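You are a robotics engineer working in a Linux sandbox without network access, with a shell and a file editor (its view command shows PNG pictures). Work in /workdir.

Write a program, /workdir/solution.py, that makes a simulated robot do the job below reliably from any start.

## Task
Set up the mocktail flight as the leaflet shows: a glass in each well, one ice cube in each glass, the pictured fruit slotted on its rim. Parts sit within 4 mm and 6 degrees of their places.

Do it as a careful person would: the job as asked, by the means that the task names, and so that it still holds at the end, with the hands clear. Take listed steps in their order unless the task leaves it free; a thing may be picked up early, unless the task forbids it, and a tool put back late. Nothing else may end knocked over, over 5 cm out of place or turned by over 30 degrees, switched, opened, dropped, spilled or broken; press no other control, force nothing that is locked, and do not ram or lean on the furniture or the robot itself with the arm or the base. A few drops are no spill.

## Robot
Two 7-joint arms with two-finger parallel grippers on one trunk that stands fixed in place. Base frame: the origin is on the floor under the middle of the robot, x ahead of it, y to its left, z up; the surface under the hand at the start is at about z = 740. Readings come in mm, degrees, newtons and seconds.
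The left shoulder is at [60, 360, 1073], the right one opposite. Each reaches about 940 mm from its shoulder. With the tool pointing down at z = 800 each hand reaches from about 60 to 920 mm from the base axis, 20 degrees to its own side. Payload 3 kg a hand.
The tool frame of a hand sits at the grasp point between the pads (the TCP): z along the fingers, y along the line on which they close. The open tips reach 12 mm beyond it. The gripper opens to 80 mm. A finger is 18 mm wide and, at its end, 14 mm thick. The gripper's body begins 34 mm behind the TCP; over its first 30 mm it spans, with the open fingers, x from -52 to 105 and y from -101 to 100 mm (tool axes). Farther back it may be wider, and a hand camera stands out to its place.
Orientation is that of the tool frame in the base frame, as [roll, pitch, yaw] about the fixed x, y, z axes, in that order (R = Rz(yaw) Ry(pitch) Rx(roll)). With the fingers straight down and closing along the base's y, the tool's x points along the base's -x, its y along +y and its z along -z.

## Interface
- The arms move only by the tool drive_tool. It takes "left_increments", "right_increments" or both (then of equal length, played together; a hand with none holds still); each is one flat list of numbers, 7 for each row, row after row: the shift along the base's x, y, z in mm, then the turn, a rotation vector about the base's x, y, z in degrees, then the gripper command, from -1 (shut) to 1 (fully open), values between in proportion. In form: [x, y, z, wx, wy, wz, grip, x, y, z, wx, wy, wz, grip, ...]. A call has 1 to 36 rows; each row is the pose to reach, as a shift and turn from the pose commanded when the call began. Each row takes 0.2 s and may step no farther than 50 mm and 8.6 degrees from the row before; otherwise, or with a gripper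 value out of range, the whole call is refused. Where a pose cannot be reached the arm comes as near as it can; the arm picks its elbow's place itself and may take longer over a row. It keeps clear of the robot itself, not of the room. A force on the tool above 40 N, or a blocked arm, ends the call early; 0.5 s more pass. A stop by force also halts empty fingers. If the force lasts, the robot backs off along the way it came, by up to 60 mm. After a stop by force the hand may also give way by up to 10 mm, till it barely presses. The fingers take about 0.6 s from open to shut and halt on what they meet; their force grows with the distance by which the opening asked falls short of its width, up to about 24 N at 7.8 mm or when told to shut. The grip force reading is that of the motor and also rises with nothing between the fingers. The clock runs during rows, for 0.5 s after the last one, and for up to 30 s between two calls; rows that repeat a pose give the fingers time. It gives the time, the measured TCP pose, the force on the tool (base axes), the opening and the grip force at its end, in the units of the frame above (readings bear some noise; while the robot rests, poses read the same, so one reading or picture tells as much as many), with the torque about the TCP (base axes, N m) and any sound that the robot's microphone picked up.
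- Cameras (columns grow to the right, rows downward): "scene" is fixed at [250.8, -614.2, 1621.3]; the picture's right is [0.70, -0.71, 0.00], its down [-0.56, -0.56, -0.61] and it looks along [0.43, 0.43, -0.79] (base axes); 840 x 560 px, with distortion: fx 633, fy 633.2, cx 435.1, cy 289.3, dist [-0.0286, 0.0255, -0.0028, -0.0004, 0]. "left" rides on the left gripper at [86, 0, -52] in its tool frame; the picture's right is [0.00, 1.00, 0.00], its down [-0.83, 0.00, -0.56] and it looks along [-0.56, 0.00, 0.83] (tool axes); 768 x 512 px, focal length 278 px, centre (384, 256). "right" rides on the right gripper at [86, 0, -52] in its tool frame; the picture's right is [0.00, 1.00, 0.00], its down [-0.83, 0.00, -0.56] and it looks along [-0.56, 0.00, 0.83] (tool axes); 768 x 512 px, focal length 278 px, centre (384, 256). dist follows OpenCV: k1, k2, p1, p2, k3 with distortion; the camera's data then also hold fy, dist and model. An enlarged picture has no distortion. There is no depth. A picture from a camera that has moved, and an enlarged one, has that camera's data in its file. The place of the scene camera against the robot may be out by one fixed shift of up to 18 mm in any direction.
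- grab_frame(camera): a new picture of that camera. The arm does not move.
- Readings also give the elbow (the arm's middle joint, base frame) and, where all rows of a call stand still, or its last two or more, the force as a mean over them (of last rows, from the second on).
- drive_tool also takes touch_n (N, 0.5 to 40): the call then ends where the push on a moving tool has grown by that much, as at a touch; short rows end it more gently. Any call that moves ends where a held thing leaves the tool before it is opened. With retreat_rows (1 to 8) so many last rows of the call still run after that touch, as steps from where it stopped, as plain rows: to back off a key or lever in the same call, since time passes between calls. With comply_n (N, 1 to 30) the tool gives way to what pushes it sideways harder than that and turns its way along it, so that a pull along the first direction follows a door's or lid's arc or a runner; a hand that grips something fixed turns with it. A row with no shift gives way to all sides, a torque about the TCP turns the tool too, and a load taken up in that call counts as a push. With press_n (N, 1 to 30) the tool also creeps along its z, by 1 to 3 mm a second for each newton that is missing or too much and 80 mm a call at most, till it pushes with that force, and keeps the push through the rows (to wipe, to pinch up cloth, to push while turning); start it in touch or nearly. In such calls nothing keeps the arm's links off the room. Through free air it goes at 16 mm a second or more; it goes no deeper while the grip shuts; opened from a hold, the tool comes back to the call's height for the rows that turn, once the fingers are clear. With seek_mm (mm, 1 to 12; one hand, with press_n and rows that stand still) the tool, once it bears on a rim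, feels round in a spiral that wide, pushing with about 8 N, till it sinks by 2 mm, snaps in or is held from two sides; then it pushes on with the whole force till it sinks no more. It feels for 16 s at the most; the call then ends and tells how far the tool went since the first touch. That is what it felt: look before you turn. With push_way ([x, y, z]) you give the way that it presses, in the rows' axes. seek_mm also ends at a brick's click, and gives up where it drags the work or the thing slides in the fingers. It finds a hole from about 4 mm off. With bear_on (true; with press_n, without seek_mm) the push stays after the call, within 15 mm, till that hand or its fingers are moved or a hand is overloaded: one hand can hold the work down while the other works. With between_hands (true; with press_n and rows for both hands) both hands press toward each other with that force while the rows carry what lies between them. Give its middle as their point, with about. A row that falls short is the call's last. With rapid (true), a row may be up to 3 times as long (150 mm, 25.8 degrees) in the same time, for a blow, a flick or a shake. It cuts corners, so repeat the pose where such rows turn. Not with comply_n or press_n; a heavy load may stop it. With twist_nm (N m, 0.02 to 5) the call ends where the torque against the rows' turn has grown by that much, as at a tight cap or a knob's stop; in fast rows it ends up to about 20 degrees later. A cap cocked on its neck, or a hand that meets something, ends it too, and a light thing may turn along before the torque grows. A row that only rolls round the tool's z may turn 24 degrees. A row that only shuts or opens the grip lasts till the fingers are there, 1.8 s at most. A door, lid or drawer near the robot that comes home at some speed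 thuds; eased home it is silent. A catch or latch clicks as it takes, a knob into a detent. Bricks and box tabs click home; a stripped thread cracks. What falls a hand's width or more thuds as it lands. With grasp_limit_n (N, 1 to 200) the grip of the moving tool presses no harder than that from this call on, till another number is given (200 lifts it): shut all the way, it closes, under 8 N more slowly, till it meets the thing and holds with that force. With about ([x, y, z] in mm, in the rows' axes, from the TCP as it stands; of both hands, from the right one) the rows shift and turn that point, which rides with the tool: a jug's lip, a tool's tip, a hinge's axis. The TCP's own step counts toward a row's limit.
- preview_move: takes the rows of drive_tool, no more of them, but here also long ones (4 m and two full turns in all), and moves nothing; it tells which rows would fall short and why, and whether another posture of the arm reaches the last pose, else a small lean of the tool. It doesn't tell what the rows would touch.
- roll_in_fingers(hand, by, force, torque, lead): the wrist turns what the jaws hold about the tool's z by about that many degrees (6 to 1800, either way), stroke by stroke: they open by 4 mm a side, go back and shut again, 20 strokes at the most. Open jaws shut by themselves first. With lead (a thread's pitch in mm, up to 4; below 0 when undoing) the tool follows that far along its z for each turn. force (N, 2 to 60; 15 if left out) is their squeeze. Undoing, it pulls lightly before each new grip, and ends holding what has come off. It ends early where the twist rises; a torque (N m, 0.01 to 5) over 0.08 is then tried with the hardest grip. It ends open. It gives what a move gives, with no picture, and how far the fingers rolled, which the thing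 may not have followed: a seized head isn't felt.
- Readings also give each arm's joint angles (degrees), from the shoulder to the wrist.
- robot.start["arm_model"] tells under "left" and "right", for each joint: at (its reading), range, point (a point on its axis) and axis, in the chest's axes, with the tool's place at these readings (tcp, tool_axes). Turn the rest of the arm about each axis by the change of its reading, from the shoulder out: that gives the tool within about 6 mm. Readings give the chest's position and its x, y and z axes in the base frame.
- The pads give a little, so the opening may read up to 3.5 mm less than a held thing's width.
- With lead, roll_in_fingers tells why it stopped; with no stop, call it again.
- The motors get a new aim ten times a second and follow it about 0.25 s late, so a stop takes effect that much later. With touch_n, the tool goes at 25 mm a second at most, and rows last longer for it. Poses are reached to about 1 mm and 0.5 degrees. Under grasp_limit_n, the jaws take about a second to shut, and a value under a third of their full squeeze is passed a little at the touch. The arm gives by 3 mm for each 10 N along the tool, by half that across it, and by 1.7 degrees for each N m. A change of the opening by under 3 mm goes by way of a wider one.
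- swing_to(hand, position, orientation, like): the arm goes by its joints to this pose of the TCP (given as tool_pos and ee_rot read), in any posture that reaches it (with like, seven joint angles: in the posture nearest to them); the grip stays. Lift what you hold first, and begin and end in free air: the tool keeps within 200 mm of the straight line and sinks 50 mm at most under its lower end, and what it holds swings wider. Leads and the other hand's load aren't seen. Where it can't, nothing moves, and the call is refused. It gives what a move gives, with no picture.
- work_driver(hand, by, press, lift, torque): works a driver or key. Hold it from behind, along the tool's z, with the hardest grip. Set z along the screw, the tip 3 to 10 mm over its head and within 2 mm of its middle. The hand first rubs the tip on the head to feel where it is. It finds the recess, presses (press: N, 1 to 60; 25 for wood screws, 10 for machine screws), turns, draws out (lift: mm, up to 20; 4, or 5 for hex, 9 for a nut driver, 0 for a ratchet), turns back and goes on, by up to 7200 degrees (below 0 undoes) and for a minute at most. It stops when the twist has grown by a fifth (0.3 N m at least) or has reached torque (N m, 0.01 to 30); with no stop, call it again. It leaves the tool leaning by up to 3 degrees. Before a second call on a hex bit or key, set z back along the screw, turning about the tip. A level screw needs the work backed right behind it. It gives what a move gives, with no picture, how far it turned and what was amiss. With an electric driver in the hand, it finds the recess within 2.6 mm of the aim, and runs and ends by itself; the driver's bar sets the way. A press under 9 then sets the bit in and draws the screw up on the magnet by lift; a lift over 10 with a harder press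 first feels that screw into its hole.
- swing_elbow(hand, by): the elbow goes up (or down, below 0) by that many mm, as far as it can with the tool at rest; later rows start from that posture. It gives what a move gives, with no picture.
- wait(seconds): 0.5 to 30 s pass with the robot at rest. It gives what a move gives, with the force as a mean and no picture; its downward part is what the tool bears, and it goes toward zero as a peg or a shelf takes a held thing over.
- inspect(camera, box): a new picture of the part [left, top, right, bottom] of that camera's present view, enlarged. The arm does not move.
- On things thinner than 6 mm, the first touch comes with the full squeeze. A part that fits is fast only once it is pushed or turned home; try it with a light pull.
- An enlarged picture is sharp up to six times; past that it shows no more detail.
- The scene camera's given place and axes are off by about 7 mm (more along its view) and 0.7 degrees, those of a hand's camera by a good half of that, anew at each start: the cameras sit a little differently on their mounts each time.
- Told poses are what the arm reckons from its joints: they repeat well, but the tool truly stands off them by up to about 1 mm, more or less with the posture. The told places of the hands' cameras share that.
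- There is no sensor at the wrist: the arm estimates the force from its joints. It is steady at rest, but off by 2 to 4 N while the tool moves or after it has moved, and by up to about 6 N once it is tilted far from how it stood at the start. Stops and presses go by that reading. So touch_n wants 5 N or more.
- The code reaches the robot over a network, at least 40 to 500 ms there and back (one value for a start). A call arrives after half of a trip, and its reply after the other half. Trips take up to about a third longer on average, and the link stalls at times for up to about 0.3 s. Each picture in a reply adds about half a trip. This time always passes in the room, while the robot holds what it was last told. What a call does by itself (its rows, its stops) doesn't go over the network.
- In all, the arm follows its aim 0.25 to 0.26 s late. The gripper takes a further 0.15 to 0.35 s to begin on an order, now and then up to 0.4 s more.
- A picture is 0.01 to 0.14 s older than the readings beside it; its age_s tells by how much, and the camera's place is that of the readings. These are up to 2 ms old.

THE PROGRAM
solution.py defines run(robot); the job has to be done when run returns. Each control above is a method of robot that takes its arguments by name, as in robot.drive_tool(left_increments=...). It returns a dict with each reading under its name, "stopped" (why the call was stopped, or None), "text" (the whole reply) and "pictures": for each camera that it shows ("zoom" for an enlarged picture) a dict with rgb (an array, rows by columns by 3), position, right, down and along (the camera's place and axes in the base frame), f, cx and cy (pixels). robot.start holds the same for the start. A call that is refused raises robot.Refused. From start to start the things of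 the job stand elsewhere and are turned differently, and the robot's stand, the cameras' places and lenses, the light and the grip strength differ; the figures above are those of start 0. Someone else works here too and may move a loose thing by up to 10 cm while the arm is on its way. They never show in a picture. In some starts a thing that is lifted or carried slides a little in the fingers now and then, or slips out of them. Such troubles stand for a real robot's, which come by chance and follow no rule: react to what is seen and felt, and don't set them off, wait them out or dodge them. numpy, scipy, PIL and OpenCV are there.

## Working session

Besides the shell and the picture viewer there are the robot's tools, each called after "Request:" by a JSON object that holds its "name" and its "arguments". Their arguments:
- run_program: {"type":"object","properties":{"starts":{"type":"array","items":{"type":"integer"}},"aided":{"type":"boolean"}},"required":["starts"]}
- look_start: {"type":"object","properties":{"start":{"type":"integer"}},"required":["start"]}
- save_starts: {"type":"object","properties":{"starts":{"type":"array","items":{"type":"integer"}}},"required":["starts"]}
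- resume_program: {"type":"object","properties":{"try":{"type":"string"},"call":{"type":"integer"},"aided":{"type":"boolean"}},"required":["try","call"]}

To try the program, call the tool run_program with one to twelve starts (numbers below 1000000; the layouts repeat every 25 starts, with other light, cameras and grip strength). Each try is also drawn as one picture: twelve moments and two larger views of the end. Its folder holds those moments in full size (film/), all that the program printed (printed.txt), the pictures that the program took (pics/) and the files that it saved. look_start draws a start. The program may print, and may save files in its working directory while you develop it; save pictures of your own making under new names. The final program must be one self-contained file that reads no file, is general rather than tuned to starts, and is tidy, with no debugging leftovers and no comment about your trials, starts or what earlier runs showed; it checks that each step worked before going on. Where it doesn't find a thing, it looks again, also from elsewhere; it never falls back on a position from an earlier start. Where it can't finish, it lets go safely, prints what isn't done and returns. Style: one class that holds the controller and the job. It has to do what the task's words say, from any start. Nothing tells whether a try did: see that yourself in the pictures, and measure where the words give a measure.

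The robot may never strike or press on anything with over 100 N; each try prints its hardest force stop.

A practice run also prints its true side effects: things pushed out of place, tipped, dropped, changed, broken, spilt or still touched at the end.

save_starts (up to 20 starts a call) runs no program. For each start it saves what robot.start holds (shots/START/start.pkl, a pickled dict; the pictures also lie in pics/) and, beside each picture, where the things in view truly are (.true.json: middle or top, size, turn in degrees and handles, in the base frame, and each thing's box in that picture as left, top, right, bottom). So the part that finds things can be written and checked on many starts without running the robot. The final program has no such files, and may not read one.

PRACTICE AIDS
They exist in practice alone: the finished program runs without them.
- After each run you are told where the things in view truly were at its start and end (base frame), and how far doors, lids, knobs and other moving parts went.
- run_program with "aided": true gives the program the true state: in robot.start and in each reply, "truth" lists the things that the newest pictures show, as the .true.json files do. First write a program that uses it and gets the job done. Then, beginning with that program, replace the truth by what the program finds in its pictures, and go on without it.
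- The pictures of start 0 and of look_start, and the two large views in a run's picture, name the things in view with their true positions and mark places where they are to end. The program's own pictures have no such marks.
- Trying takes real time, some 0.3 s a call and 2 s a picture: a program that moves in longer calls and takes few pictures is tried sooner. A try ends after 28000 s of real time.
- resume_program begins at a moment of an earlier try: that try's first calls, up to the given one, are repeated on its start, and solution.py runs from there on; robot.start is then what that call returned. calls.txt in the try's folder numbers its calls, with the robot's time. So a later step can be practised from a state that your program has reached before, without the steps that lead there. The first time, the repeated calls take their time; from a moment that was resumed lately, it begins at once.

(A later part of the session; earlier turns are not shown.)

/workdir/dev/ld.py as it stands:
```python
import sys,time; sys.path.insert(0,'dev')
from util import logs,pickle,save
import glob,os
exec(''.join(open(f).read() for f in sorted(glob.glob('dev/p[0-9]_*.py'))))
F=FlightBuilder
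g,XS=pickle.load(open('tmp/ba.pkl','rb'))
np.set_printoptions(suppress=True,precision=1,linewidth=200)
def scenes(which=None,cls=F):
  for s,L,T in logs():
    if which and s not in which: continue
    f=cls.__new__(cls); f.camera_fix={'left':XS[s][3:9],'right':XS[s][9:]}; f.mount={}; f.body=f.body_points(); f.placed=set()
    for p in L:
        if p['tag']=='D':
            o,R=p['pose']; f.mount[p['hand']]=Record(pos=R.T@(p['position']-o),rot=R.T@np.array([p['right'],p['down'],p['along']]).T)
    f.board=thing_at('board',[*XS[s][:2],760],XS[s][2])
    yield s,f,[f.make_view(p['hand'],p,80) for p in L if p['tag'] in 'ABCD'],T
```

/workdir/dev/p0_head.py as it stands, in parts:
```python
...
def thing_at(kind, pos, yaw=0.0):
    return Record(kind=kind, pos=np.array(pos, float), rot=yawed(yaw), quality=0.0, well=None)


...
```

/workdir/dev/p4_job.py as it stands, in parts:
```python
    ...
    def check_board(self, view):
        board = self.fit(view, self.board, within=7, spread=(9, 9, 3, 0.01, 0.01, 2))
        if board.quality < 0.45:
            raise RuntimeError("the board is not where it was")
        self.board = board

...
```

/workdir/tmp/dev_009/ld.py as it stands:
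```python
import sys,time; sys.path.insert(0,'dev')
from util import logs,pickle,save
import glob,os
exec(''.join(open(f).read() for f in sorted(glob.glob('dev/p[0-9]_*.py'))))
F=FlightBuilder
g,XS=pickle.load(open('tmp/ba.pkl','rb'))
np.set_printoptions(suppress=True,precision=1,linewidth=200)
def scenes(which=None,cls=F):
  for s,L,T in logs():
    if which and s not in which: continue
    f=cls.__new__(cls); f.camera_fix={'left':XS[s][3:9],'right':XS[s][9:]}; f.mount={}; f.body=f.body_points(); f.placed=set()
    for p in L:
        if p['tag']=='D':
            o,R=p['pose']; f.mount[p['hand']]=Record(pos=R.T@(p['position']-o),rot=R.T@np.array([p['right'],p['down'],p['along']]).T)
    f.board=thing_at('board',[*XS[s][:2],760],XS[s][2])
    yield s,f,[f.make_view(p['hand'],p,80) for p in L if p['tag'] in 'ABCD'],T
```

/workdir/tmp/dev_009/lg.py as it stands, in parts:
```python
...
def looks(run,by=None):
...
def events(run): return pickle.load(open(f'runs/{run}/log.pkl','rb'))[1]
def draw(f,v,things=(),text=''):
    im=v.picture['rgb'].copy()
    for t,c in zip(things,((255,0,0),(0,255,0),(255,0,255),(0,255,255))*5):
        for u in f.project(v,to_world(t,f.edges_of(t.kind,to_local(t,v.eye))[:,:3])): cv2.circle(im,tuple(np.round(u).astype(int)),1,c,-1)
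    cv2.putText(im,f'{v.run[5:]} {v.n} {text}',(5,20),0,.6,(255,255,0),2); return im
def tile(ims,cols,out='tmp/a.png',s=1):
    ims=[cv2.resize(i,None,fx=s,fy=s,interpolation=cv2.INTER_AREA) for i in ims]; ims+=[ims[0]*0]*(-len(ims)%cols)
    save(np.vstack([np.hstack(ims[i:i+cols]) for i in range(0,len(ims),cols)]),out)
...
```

Request:
{"name": "run_program", "arguments": {"starts": [25,29,32,35], "aided": true}}

```text
start 25: the program ran to its end; ended at 749 s after 357 calls; force stops 0; side effects: none; picture: runs/010_start25/film.png
truly, at the start (base frame, mm): flight board middle [838.0, -40.0, 750.0], turned 82.0 degrees; tasting glass middle [663.0, 301.0, 777.0], turned -66.0 degrees; small ice cube middle [894.0, -488.0, 750.0], turned 145.0 degrees; lime wheel middle [688.0, -123.0, 785.0], turned -94.0 degrees; tasting glass middle [674.0, 108.0, 777.0], turned 98.0 degrees; small ice cube middle [831.0, -488.0, 750.0], turned 46.0 degrees; watermelon wedge middle [616.0, -119.0, 782.0], turned -94.0 degrees; tasting glass middle [570.0, 438.0, 777.0], turned -34.0 degrees; small ice cube middle [544.0, -202.0, 750.0], turned 111.0 degrees; lemon wheel middle [677.0, -293.0, 785.0], turned -94.0 degrees; tasting glass middle [670.0, 210.0, 777.0], turned 64.0 degrees; small ice cube middle [642.0, -416.0, 754.0], turned 94.0 degrees; kiwi slice middle [611.0, -203.0, 785.0], turned -94.0 degrees; tasting glass middle [621.0, 5.0, 777.0], turned -15.0 degrees; small ice cube middle [622.0, -561.0, 750.0], turned -29.0 degrees; orange wheel middle [606.0, -288.0, 785.0], turned -94.0 degrees
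truly, at the end (base frame, mm): flight board middle [838.0, -40.0, 750.0], turned 82.0 degrees; tasting glass middle [830.0, 45.0, 789.0], turned -84.0 degrees; lime wheel middle [797.0, -193.0, 824.0], turned -98.0 degrees; tasting glass middle [818.0, -43.0, 789.0], turned 80.0 degrees; watermelon wedge middle [809.0, -105.0, 821.0], turned -99.0 degrees; tasting glass middle [854.0, 219.0, 789.0], turned -83.0 degrees; small ice cube middle [854.0, 221.0, 773.0], turned 82.0 degrees; lemon wheel middle [821.0, -19.0, 824.0], turned -98.0 degrees; tasting glass middle [795.0, -217.0, 789.0], turned 29.0 degrees; kiwi slice middle [834.0, 69.0, 824.0], turned -101.0 degrees; tasting glass middle [807.0, -130.0, 789.0], turned -33.0 degrees; orange wheel middle [845.0, 155.0, 824.0], turned -99.0 degrees; tasting glass middle [842.0, 132.0, 789.0], turned -103.0 degrees; small ice cube middle [842.0, 133.0, 773.0], turned 173.0 degrees; pineapple wedge middle [857.0, 243.0, 821.0], turned -98.0 degrees; ice plate middle [650.0, -455.0, 746.0], turned 0.0 degrees
glass for well 3: the glass is not where it was

start 29: the program ran to its end; ended at 1026 s after 518 calls; force stops 0; side effects: none; picture: runs/010_start29/film.png
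truly, at the start (base frame, mm): flight board middle [866.0, -115.0, 750.0], turned 85.0 degrees; tasting glass middle [662.0, 18.0, 777.0], turned 157.0 degrees; small ice cube middle [618.0, -524.0, 750.0], turned -163.0 degrees; lime wheel middle [700.0, -92.0, 785.0], turned -91.0 degrees; tasting glass middle [698.0, 442.0, 777.0], turned -136.0 degrees; small ice cube middle [559.0, -192.0, 750.0], turned 6.0 degrees; watermelon wedge middle [628.0, -90.0, 782.0], turned -91.0 degrees; tasting glass middle [734.0, 270.0, 777.0], turned 91.0 degrees; small ice cube middle [630.0, -450.0, 754.0], turned -105.0 degrees; lemon wheel middle [695.0, -262.0, 785.0], turned -91.0 degrees; tasting glass middle [579.0, 17.0, 777.0], turned 30.0 degrees; small ice cube middle [596.0, -360.0, 754.0], turned 20.0 degrees; kiwi slice middle [626.0, -175.0, 785.0], turned -91.0 degrees; tasting glass middle [623.0, 337.0, 777.0], turned -160.0 degrees; small ice cube middle [854.0, -545.0, 750.0], turned -24.0 degrees; orange wheel middle [623.0, -260.0, 785.0], turned -91.0 degrees
truly, at the end (base frame, mm): flight board middle [866.0, -115.0, 750.0], turned 85.0 degrees; tasting glass middle [830.0, -293.0, 789.0], turned 131.0 degrees; lime wheel middle [832.0, -269.0, 824.0], turned -95.0 degrees; tasting glass middle [870.0, 143.0, 789.0], turned -160.0 degrees; small ice cube middle [868.0, 141.0, 773.0], turned -6.0 degrees; tasting glass middle [854.0, -31.0, 789.0], turned 66.0 degrees; tasting glass middle [838.0, -206.0, 789.0], turned 4.0 degrees; tasting glass middle [862.0, 57.0, 789.0], turned -164.0 degrees; small ice cube middle [861.0, 52.0, 773.0], turned -6.0 degrees; orange wheel middle [863.0, 80.0, 824.0], turned -97.0 degrees; tasting glass middle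 [846.0, -118.0, 789.0], turned 58.0 degrees; pineapple wedge middle [870.0, 166.0, 821.0], turned -94.0 degrees; ice plate middle [665.0, -408.0, 746.0], turned -4.0 degrees; garnish holder middle [661.0, -171.0, 764.0], turned -91.0 degrees
glass for well 1: it does not go down into its place
glass for well 1: it does not go down into its place
glass for well 3: it does not go down into its place

start 32: the program ran to its end; ended at 1026 s after 454 calls; force stops 0; side effects: none; picture: runs/010_start32/film.png
truly, at the start (base frame, mm): flight board middle [863.0, 9.0, 750.0], turned -97.0 degrees; tasting glass middle [677.0, 229.0, 777.0], turned 89.0 degrees; small ice cube middle [816.0, -440.0, 750.0], turned 94.0 degrees; lime wheel middle [677.0, -68.0, 785.0], turned -104.0 degrees; tasting glass middle [586.0, 387.0, 777.0], turned 44.0 degrees; small ice cube middle [557.0, -479.0, 750.0], turned -130.0 degrees; watermelon wedge middle [607.0, -50.0, 782.0], turned -104.0 degrees; tasting glass middle [870.0, 402.0, 777.0], turned 125.0 degrees; small ice cube middle [631.0, -479.0, 750.0], turned -44.0 degrees; lemon wheel middle [636.0, -233.0, 785.0], turned -104.0 degrees; tasting glass middle [732.0, 379.0, 777.0], turned 51.0 degrees; small ice cube middle [680.0, -396.0, 754.0], turned 40.0 degrees; kiwi slice middle [586.0, -133.0, 785.0], turned -104.0 degrees; tasting glass middle [617.0, 102.0, 777.0], turned -9.0 degrees; small ice cube middle [772.0, -367.0, 750.0], turned -50.0 degrees; orange wheel middle [566.0, -215.0, 785.0], turned -104.0 degrees
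truly, at the end (base frame, mm): flight board middle [851.0, 8.0, 750.0], turned -98.0 degrees; tasting glass middle [858.0, -74.0, 789.0], turned 101.0 degrees; lime wheel middle [890.0, 163.0, 824.0], turned -98.0 degrees; tasting glass middle [893.0, 187.0, 789.0], turned 6.0 degrees; watermelon wedge middle [879.0, 75.0, 821.0], turned -96.0 degrees; tasting glass middle [870.0, 11.0, 789.0], turned 107.0 degrees; tasting glass middle [882.0, 98.0, 789.0], turned 39.0 degrees; small ice cube middle [834.0, -249.0, 774.0], turned 81.0 degrees; tasting glass middle [835.0, -249.0, 789.0], turned -27.0 degrees; orange wheel middle [842.0, -187.0, 824.0], turned -99.0 degrees; tasting glass middle [846.0, -163.0, 789.0], turned 44.0 degrees; small ice cube middle [848.0, -162.0, 773.0], turned 83.0 degrees; pineapple wedge middle [830.0, -272.0, 821.0], turned -97.0 degrees; ice plate middle [642.0, -369.0, 746.0], turned 9.0 degrees; garnish holder middle [621.0, -142.0, 764.0], turned -104.0 degrees
glass for well 4: the glass is not where it was

start 35: the program ran to its end; ended at 382 s after 149 calls; force stops 0; side effects: none; picture: runs/010_start35/film.png
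truly, at the start (base frame, mm): flight board middle [894.0, 150.0, 750.0], turned -89.0 degrees; tasting glass middle [665.0, 420.0, 777.0], turned -11.0 degrees; small ice cube middle [667.0, 58.0, 750.0], turned 132.0 degrees; lime wheel middle [721.0, -5.0, 785.0], turned -90.0 degrees; tasting glass middle [763.0, 204.0, 777.0], turned -66.0 degrees; small ice cube middle [594.0, -106.0, 750.0], turned 104.0 degrees; watermelon wedge middle [649.0, -5.0, 782.0], turned -90.0 degrees; tasting glass middle [772.0, 635.0, 777.0], turned -155.0 degrees; small ice cube middle [820.0, -361.0, 750.0], turned 38.0 degrees; lemon wheel middle [721.0, -175.0, 785.0], turned -90.0 degrees; tasting glass middle [749.0, 116.0, 777.0], turned 27.0 degrees; small ice cube middle [652.0, -432.0, 750.0], turned 4.0 degrees; kiwi slice middle [649.0, -90.0, 785.0], turned -90.0 degrees; tasting glass middle [660.0, 122.0, 777.0], turned -85.0 degrees; small ice cube middle [583.0, -322.0, 750.0], turned 169.0 degrees; orange wheel middle [649.0, -175.0, 785.0], turned -90.0 degrees
truly, at the end (base frame, mm): flight board middle [894.0, 150.0, 750.0], turned -89.0 degrees; tasting glass middle [665.0, 420.0, 777.0], turned -11.0 degrees; small ice cube middle [667.0, 58.0, 750.0], turned 132.0 degrees; lime wheel middle [721.0, -5.0, 785.0], turned -90.0 degrees; tasting glass middle [763.0, 204.0, 777.0], turned -66.0 degrees; small ice cube middle [594.0, -106.0, 750.0], turned 104.0 degrees; watermelon wedge middle [649.0, -5.0, 782.0], turned -90.0 degrees; tasting glass middle [772.0, 635.0, 777.0], turned -155.0 degrees; small ice cube middle [820.0, -361.0, 750.0], turned 38.0 degrees; lemon wheel middle [721.0, -175.0, 785.0], turned -90.0 degrees; tasting glass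 middle [749.0, 116.0, 777.0], turned 27.0 degrees; small ice cube middle [652.0, -432.0, 750.0], turned 4.0 degrees; kiwi slice middle [649.0, -90.0, 785.0], turned -90.0 degrees; tasting glass middle [916.0, -105.0, 789.0], turned -85.0 degrees; small ice cube middle [583.0, -322.0, 750.0], turned 169.0 degrees; orange wheel middle [649.0, -175.0, 785.0], turned -90.0 degrees
board: the right hand did not get there (out of reach)
board: the right hand did not get there (out of reach)
board: the right hand did not get there (out of reach)
board: the right hand did not get there (out of reach)
glass for well 5: no hand has room and reach for it
glass for well 5: no hand has room and reach for it
Traceback (most recent call last):
  File "solution.py", line 1341, in run
    f.build()
    ~~~~~~~^^
  File "solution.py", line 1237, in build
    self.attempt(f"{kind} for well {index + 1}", self.serve, kind, index)
    ~~~~~~~~~~~~^^^^^^^^^^^^^^^^^^^^^^^^^^^^^^^^^^^^^^^^^^^^^^^^^^^^^^^^^
  File "solution.py", line 1160, in attempt
    self.recover()
    ~~~~~~~~~~~~^^
  File "solution.py", line 1331, in recover
    if s.troubles > s.CAP: raise KeyError("too many troubles")
                           ^^^^^^^^^^^^^^^^^^^^^^^^^^^^^^^^^^^
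KeyError: 'too many troubles'
```

```bash
cd /workdir; for s in 25 29 32; do echo == $s; grep -E "SITS (cube|lime|lemon|kiwi|orange|water|pine)|SURVEY|\*\*|  !|TURN_GLASS|STRAIGHTEN" runs/010_start$s/dbg.txt | cut -c1-120; done; echo == 35; head -12 runs/010_start35/dbg.txt | cut -c1-250
```

```text
== 25
23 SURVEY board[842.  -2.] y82 q0.00 glass6 cube6 fruit6 placed0 rack1 tray1 leaf1
** glass for well 3: the glass is not where it was
74 SURVEY board[842.  -2.] y82 q0.93 glass4 cube6 fruit6 placed2 rack1 tray1 leaf1
  148 SITS cube 5 d[ 0.5  1.3 -0.2] a-0.3 q1.00
  164 SITS cube 4 d[0.1 1.5 0.2] a-0.2 q1.00
  181 SITS cube 3 d[1.6 0.9 1.1] a-0.3 q1.00
  197 SITS cube 2 d[1.5 0.5 0.4] a-0.2 q1.00
  213 SITS cube 1 d[-1.4 -1.1  0.9] a-1.6 q1.00
  229 SITS cube 0 d[2.  0.3 0.2] a-0.2 q1.00
  243 SITS watermelon 1 d[ 2.6 -0.4 -2.3] a1.6 q1.00
243 t528 STRAIGHTEN_FRUIT watermelon [ 814. -107.  827.] right h-10 t29 rise18 c0.0
  253 SITS watermelon 1 d[-0.2  0.6 -2.5] a-0.3 q1.00
  267 SITS lemon 2 d[ 2.2 -0.  -1.5] a5.3 q1.00
267 t572 STRAIGHTEN_FRUIT lemon [825. -20. 827.] right h-13 t29 rise16 c0.0
  277 SITS lemon 2 d[ 0.7  0.5 -1.6] a-0.1 q1.00
  291 SITS lime 0 d[ 3.5 -0.5 -1.6] a9.6 q1.00
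291 t614 STRAIGHTEN_FRUIT lime [ 803. -194.  827.] right h-17 t29 rise16 c0.0
  301 SITS lime 0 d[-0.5  0.5 -2.2] a-0.4 q1.00
  316 SITS orange 4 d[ 1.   0.1 -1.1] a7.1 q1.00
316 t668 STRAIGHTEN_FRUIT orange [846. 157. 827.] left h-15 t29 rise16 c0.0
  326 SITS orange 4 d[ 0.1 -0.2 -1.1] a0.7 q1.00
  340 SITS kiwi 3 d[ 1.4  0.5 -1.7] a3.3 q1.00
  354 SITS pineapple 5 d[-0.1  0.2 -2.7] a0.3 q1.00
== 29
23 SURVEY board[869. -76.] y85 q0.00 glass6 cube6 fruit6 placed0 rack1 tray1 leaf1
** glass for well 1: it does not go down into its place
67 SURVEY board[869. -76.] y85 q0.99 glass6 cube6 fruit6 placed0 rack1 tray1 leaf1
** glass for well 1: it does not go down into its place
112 SURVEY board[869. -75.] y85 q0.99 glass6 cube6 fruit6 placed0 rack1 tray1 leaf1
** glass for well 3: it does not go down into its place
193 SURVEY board[869. -75.] y85 q0.94 glass4 cube6 fruit6 placed2 rack1 tray1 leaf1
  271 SITS cube 5 d[-1.7 -1.1 -0.5] a0.4 q1.00
  304 SITS cube 4 d[-0.3 -4.3 -0.1] a2.6 q1.00
  321 SITS cube 3 d[-2.6 -0.8  0.7] a9.6 q1.00
321 t664 TURN_GLASS glass [854. -30. 828.] right h24 t34 rise-4 c0.2
  334 SITS cube 3 d[-2.3 -1.6  0.5] a-1.2 q1.00
  350 SITS cube 2 d[0.  3.1 0.1] a-0.3 q1.00
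  366 SITS cube 1 d[1.5 3.3 0.2] a0.3 q1.00
  382 SITS cube 0 d[1.  2.9 0.5] a0.5 q1.00
  400 SITS watermelon 1 d[-0.4  0.2  0. ] a-1.8 q0.97
  418 SITS lemon 2 d[ 1.3  0.3 -1.2] a6.8 q1.00
418 t842 STRAIGHTEN_FRUIT lemon [849. -92. 827.] right h-12 t29 rise16 c0.0
  428 SITS lemon 2 d[ 0.6  0.5 -1. ] a1.5 q1.00
  446 SITS lime 0 d[-0.1 -0.4 -0.7] a-3.5 q1.00
446 t888 STRAIGHTEN_FRUIT lime [ 832. -268.  828.] right h-2 t29 rise16 c0.0
  456 SITS lime 0 d[ 0.1  0.6 -1.9] a-0.6 q0.98
  471 SITS orange 4 d[ 0.1  0.8 -2. ] a0.4 q1.00
  490 SITS kiwi 3 d[-2.1  0.9 -2.1] a-5.2 q1.00
490 t971 STRAIGHTEN_FRUIT kiwi [854.  -4. 826.] right h-0 t38 rise16 c0.4
  500 SITS kiwi 3 d[-0.9  0.4 -2.1] a-2.4 q0.98
  515 SITS pineapple 5 d[-1.8 -0.3 -2.6] a-1.7 q1.00
== 32
23 SURVEY board[858. -28.] y-97 q0.00 glass6 cube6 fruit6 placed0 rack1 tray1 leaf1
48 SURVEY board[845. -29.] y-98 q0.99 glass6 cube6 fruit6 placed0 rack1 tray1 leaf1
** glass for well 4: the glass is not where it was
100 SURVEY board[845. -30.] y-97 q0.93 glass4 cube6 fruit6 placed2 rack1 tray1 leaf1
  191 SITS cube 0 d[ 2.6 -0.3 -0.7] a-2.6 q1.00
  224 SITS cube 1 d[-3.6 -0.4 -0.5] a1.5 q1.00
  258 SITS cube 2 d[ 0.7 -1.2 -0.6] a0.3 q1.00
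  275 SITS cube 3 d[ 0.4 -3.1 -4.3] a1.8 q0.80
  291 SITS cube 4 d[ 3.   0.1 -0.1] a-0.5 q1.00
  307 SITS cube 5 d[-1.  -1.3 -3.8] a12.0 q0.83
307 t728 TURN_GLASS glass [ 834. -249.  827.] right h-12 t29 rise-4 c0.0
  320 SITS cube 5 d[-1.  -1.5 -3.8] a1.4 q0.87
  335 SITS watermelon 1 d[ 0.6 -0.4 -2.1] a-1.7 q1.00
  364 SITS lemon 2 d[ 1.1 -0.2  0. ] a-2.8 q0.99
  378 SITS lime 0 d[ 1.9 -0.5 -1.8] a-4.7 q1.00
378 t875 STRAIGHTEN_FRUIT lime [891. 161. 826.] left h-3 t29 rise16 c0.0
  388 SITS lime 0 d[ 2.2 -0.1 -1.8] a-5.7 q1.00
388 t894 STRAIGHTEN_FRUIT lime [892. 162. 826.] left h-2 t29 rise16 c0.0
  398 SITS lime 0 d[ 0.1  0.1 -1.9] a0.3 q1.00
  413 SITS orange 4 d[-0.5 -0.2  0.1] a1.1 q0.99
  427 SITS kiwi 3 d[-2.6  0.1 -2.5] a1.5 q1.00
427 t973 STRAIGHTEN_FRUIT kiwi [850. -97. 826.] right h-9 t29 rise16 c0.0
  437 SITS kiwi 3 d[-1.4 -0.  -2.4] a-0.0 q1.00
  451 SITS pineapple 5 d[-1.7  0.3 -2.4] a-0.8 q1.00
== 35
23 SURVEY board[892. 114.] y-89 q0.00 glass6 cube6 fruit6 placed0 rack1 tray1 leaf1
** board: the right hand did not get there (out of reach)
45 SURVEY board[892. 114.] y-89 q0.99 glass6 cube6 fruit6 placed0 rack1 tray1 leaf1
** board: the right hand did not get there (out of reach)
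68 SURVEY board[892. 114.] y-89 q0.99 glass6 cube6 fruit6 placed0 rack1 tray1 leaf1
** board: the right hand did not get there (out of reach)
91 SURVEY board[892. 114.] y-89 q0.99 glass6 cube5 fruit6 placed0 rack1 tray1 leaf1
** board: the right hand did not get there (out of reach)
113 SURVEY board[892. 114.] y-89 q0.99 glass6 cube6 fruit6 placed0 rack1 tray1 leaf1
113 t288 PICK_UP glass [658. 123. 815.] right h18 t42 rise-4 c0.4
  116 spot glass q0.95 s1.00 [661.3 124.3 817. ] y-0.2 l0.0 moved[3.7 1.2 2. ] ERR[1.3 2.3 2.5] y-0 tilt0
  w51.9 q[  67.   59.  -28.   94.   26.   -4. -166.]
```

```bash
cd /workdir && for s in 25 29 32; do echo == $s; grep -B7 -E "\*\*" runs/010_start$s/dbg.txt | grep -v check_board | cut -c1-140; done
```

```text
== 25
  51 inspect_place glass q0.96 s1.00 [ 808.1 -130.5  827.7] y-7.9 l0.0 moved[1.3 0.7 0.5] ERR[ 2.1 -0.5  1.2] y0 tilt0
  51 SITS glass 1 d[1.3 0.7 0.5] a0.0 q0.96
51 t127 PICK_UP glass [674. 110. 815.] right h12 t29 rise-4 c0.0
  53 spot glass q0.31 s1.00 [681.3 111.5 814.8] y-0.2 l0.0 moved[ 7.6  1.4 -0.2]
  w80.0 q[  53.   48.  -18.   92.   -6.   17. -143.]
** glass for well 3: the glass is not where it was
== 29
  35 look_at_load glass q1.00 s0.75 [ 830.6 -288.4  847.2] y-23.9 l2.5 moved[-0.3  0.2 -1. ] ERR[ 0.   2.5 -0.3] y0 tilt1
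  35 look_at_load glass q1.00 s0.75 [ 831.1 -288.7  848.4] y-23.9 l0.6 moved[ 0.1 -0.1  0.3] ERR[1.9 1.9 0.9] y0 tilt1
  39 look_at_load glass q1.00 s0.75 [ 829.4 -288.2  847.1] y-24.4 l2.3 moved[-0.5  0.3 -1.2] ERR[-0.1  2.1 -0.4] y0 tilt0
  39 look_at_load glass q0.98 s0.75 [ 829.8 -288.5  848.1] y-24.4 l0.3 moved[-0.1  0.  -0.2] ERR[1.6 1.6 0.6] y0 tilt0
** glass for well 1: it does not go down into its place
--
  80 look_at_load glass q1.00 s0.75 [ 830.4 -288.2  848.3] y-23.7 l1.8 moved[-0.3  0.3 -0.9] ERR[0.2 1.9 0.8] y0 tilt0
  80 look_at_load glass q1.00 s0.75 [ 830.7 -288.5  849.2] y-23.7 l0.1 moved[ 0. -0.  0.] ERR[1.8 1.5 1.7] y0 tilt0
  84 look_at_load glass q1.00 s0.75 [ 830.6 -288.7  847.9] y-24.2 l1.4 moved[-0.5  0.3 -1. ] ERR[-0.4  2.2  0.4] y0 tilt1
  84 look_at_load glass q1.00 s0.75 [ 830.8 -288.9  848.5] y-24.2 l0.4 moved[-0.2  0.1 -0.4] ERR[0.6 1.9 1. ] y0 tilt1
** glass for well 1: it does not go down into its place
--
  161 look_at_load glass q1.00 s0.75 [ 846.2 -113.5  848.7] y-11.9 l2.2 moved[-0.5  0.1 -1. ]
  161 look_at_load glass q0.98 s0.75 [ 846.7 -113.6  849.7] y-11.9 l0.5 moved[0.  0.1 0. ]
  165 look_at_load glass q0.98 s0.75 [ 845.5 -113.6  847.7] y-11.8 l2.3 moved[-0.5  0.1 -1. ]
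  165 look_at_load glass q0.98 s0.75 [ 846.1 -113.7  848.8] y-11.8 l0.4 moved[ 0.  -0.   0.1]
** glass for well 3: it does not go down into its place
== 32
  77 inspect_place glass q0.91 s1.00 [ 844.  -161.6  826.9] y-7.6 l0.0 moved[-2.   0.5  0.1]
  77 SITS glass 4 d[-2.   0.5  0.1] a0.0 q0.91
77 t210 PICK_UP glass [678. 228. 815.] right h42 t29 rise-4 c0.0
  79 spot glass q0.46 s1.00 [679.2 223.4 817.7] y-0.3 l0.0 moved[ 1.5 -5.   2.7]
  w79.8 q[  52.   62.  -12.   64.   16.   26. -186.]
** glass for well 4: the glass is not where it was
```

```bash
cd /workdir && sed -n 2,16p runs/010_start29/dbg.txt | cut -c1-150; cat > tmp/m.py <<'E'
exec(open('dev/lg.py').read())
ims=[]
for run,n in (('010_start25',53),('010_start32',79),('010_start29',31),('010_start32',275),('010_start29',304),('010_start29',350)):
    for f,v in looks(run,[n]):
        th=[]
        if v.by=='look_at_load':
            f.check_board(v); th=[f.board]
        if v.by=='spot': th=[thing_at('glass',v.at)]; print([t['centre'] for t in v.truth if 'glass' in t['name']])
        ims.append(draw(f,v,th))
tile(ims,2,s=0.9)
for n,h,kw,o in events('010_start29'):
    if 28<n<42: print(n,kw,o[h+'_tool_pos'],o[h+'_contact_force'],str(o['stopped'])[:40])
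for n,h,kw,o in events('010_start35'):
    if 22<n<27: print(n,kw,o[h+'_tool_pos'],o[h+'_ee_rot'],o[h+'_joint angles'],str(o['stopped'])[:40])
E
python3 tmp/m.py
```

```text
23 t42 PICK_UP glass [662.  20. 815.] right h6 t29 rise-4 c0.0
  25 spot glass q0.97 s1.00 [662.5  20.7 816.3] y-0.3 l0.0 moved[0.4 1.1 1.3] ERR[0.5 2.7 1.8] y0 tilt0
  w51.5 q[  53.   46.  -22.  106.   -6.    6. -140.]
  31 look_at_load glass q1.00 s0.75 [ 829.3 -289.9  848. ] y-23.9 l2.4 moved[-0.   0.1 -1.1] ERR[-0.2  2.2  0.6] y0 tilt0
  31 look_at_load glass q1.00 s0.75 [ 829.7 -290.1  849. ] y-23.9 l0.5 moved[ 0.4 -0.2 -0.1] ERR[1.4 1.8 1.5] y0 tilt0
  31 check_board board q1.00 s0.19 [869.7 -75.2 759.8] y84.6 l0.0 moved[ 1.2  0.6 -0.2] ERR[ 0.2  2.5 -0.2] y-0 tilt0
  35 look_at_load glass q1.00 s0.75 [ 830.6 -288.4  847.2] y-23.9 l2.5 moved[-0.3  0.2 -1. ] ERR[ 0.   2.5 -0.3] y0 tilt1
  35 look_at_load glass q1.00 s0.75 [ 831.1 -288.7  848.4] y-23.9 l0.6 moved[ 0.1 -0.1  0.3] ERR[1.9 1.9 0.9] y0 tilt1
  35 check_board board q1.00 s0.19 [869.5 -75.2 759.9] y84.6 l0.0 moved[-0.2  0.   0. ] ERR[-0.   2.5 -0.1] y-0 tilt0
  39 look_at_load glass q1.00 s0.75 [ 829.4 -288.2  847.1] y-24.4 l2.3 moved[-0.5  0.3 -1.2] ERR[-0.1  2.1 -0.4] y0 tilt0
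  39 look_at_load glass q0.98 s0.75 [ 829.8 -288.5  848.1] y-24.4 l0.3 moved[-0.1  0.  -0.2] ERR[1.6 1.6 0.6] y0 tilt0
  39 check_board board q1.00 s0.20 [869.6 -75.2 759.8] y84.6 l0.0 moved[ 0.1 -0.  -0.1] ERR[ 0.1  2.5 -0.2] y-0 tilt0
** glass for well 1: it does not go down into its place
  46 let go at [661.8  20.3 811.7] F[1.7, 1.2, 3.4] stop False w51.5 q[  51.   45.  -20.  106.  -12.    6. -135.]
67 SURVEY board[869. -76.] y85 q0.99 glass6 cube6 fruit6 placed0 rack1 tray1 leaf1
[[663.0, 301.0, 777.0], [709.0, 42.0, 777.0], [570.0, 438.0, 777.0], [794.0, -217.0, 789.0], [806.0, -130.0, 789.0]]
[[643.0, 152.0, 777.0], [586.0, 387.0, 777.0], [870.0, 402.0, 777.0], [732.0, 379.0, 777.0], [834.0, -249.0, 789.0]]
29 {} [662.4, 20.4, 848.5] [2.1, 2.0, -2.9] None
30 {} [828.7, -293.0, 844.6] [2.6, 0.4, -0.7] None
32 {} [830.0, -292.3, 841.7] [2.2, 1.4, -1.6] None
33 {'touch_n': 6} [830.1, -293.3, 831.5] [3.2, 1.0, -0.3] stopped in row 5 (right hand): the force
34 {} [830.2, -291.2, 843.8] [2.6, -0.3, -2.6] None
36 {} [829.5, -291.9, 840.9] [1.9, 0.4, -1.1] None
37 {'touch_n': 6} [829.8, -292.8, 831.3] [2.0, -0.4, -0.8] stopped in row 5 (right hand): the force
38 {} [829.0, -291.2, 843.8] [2.1, 0.6, -1.1] None
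40 {} [829.9, -291.9, 841.3] [1.5, 2.0, -2.2] None
41 {'touch_n': 6} [830.6, -291.6, 832.6] [2.6, -0.1, 0.1] stopped in row 5 (right hand): the force
24 {} [856.0, -171.2, 878.0] [179.9, -3.7, -19.5] [17.1, 73.8, -10.9, 29.1, 8.7, 74.5, -148.3] None
26 {} [856.0, -170.9, 878.5] [180.0, -3.7, -19.5] [17.1, 73.7, -10.9, 29.2, 8.7, 74.4, -148.4] None
```

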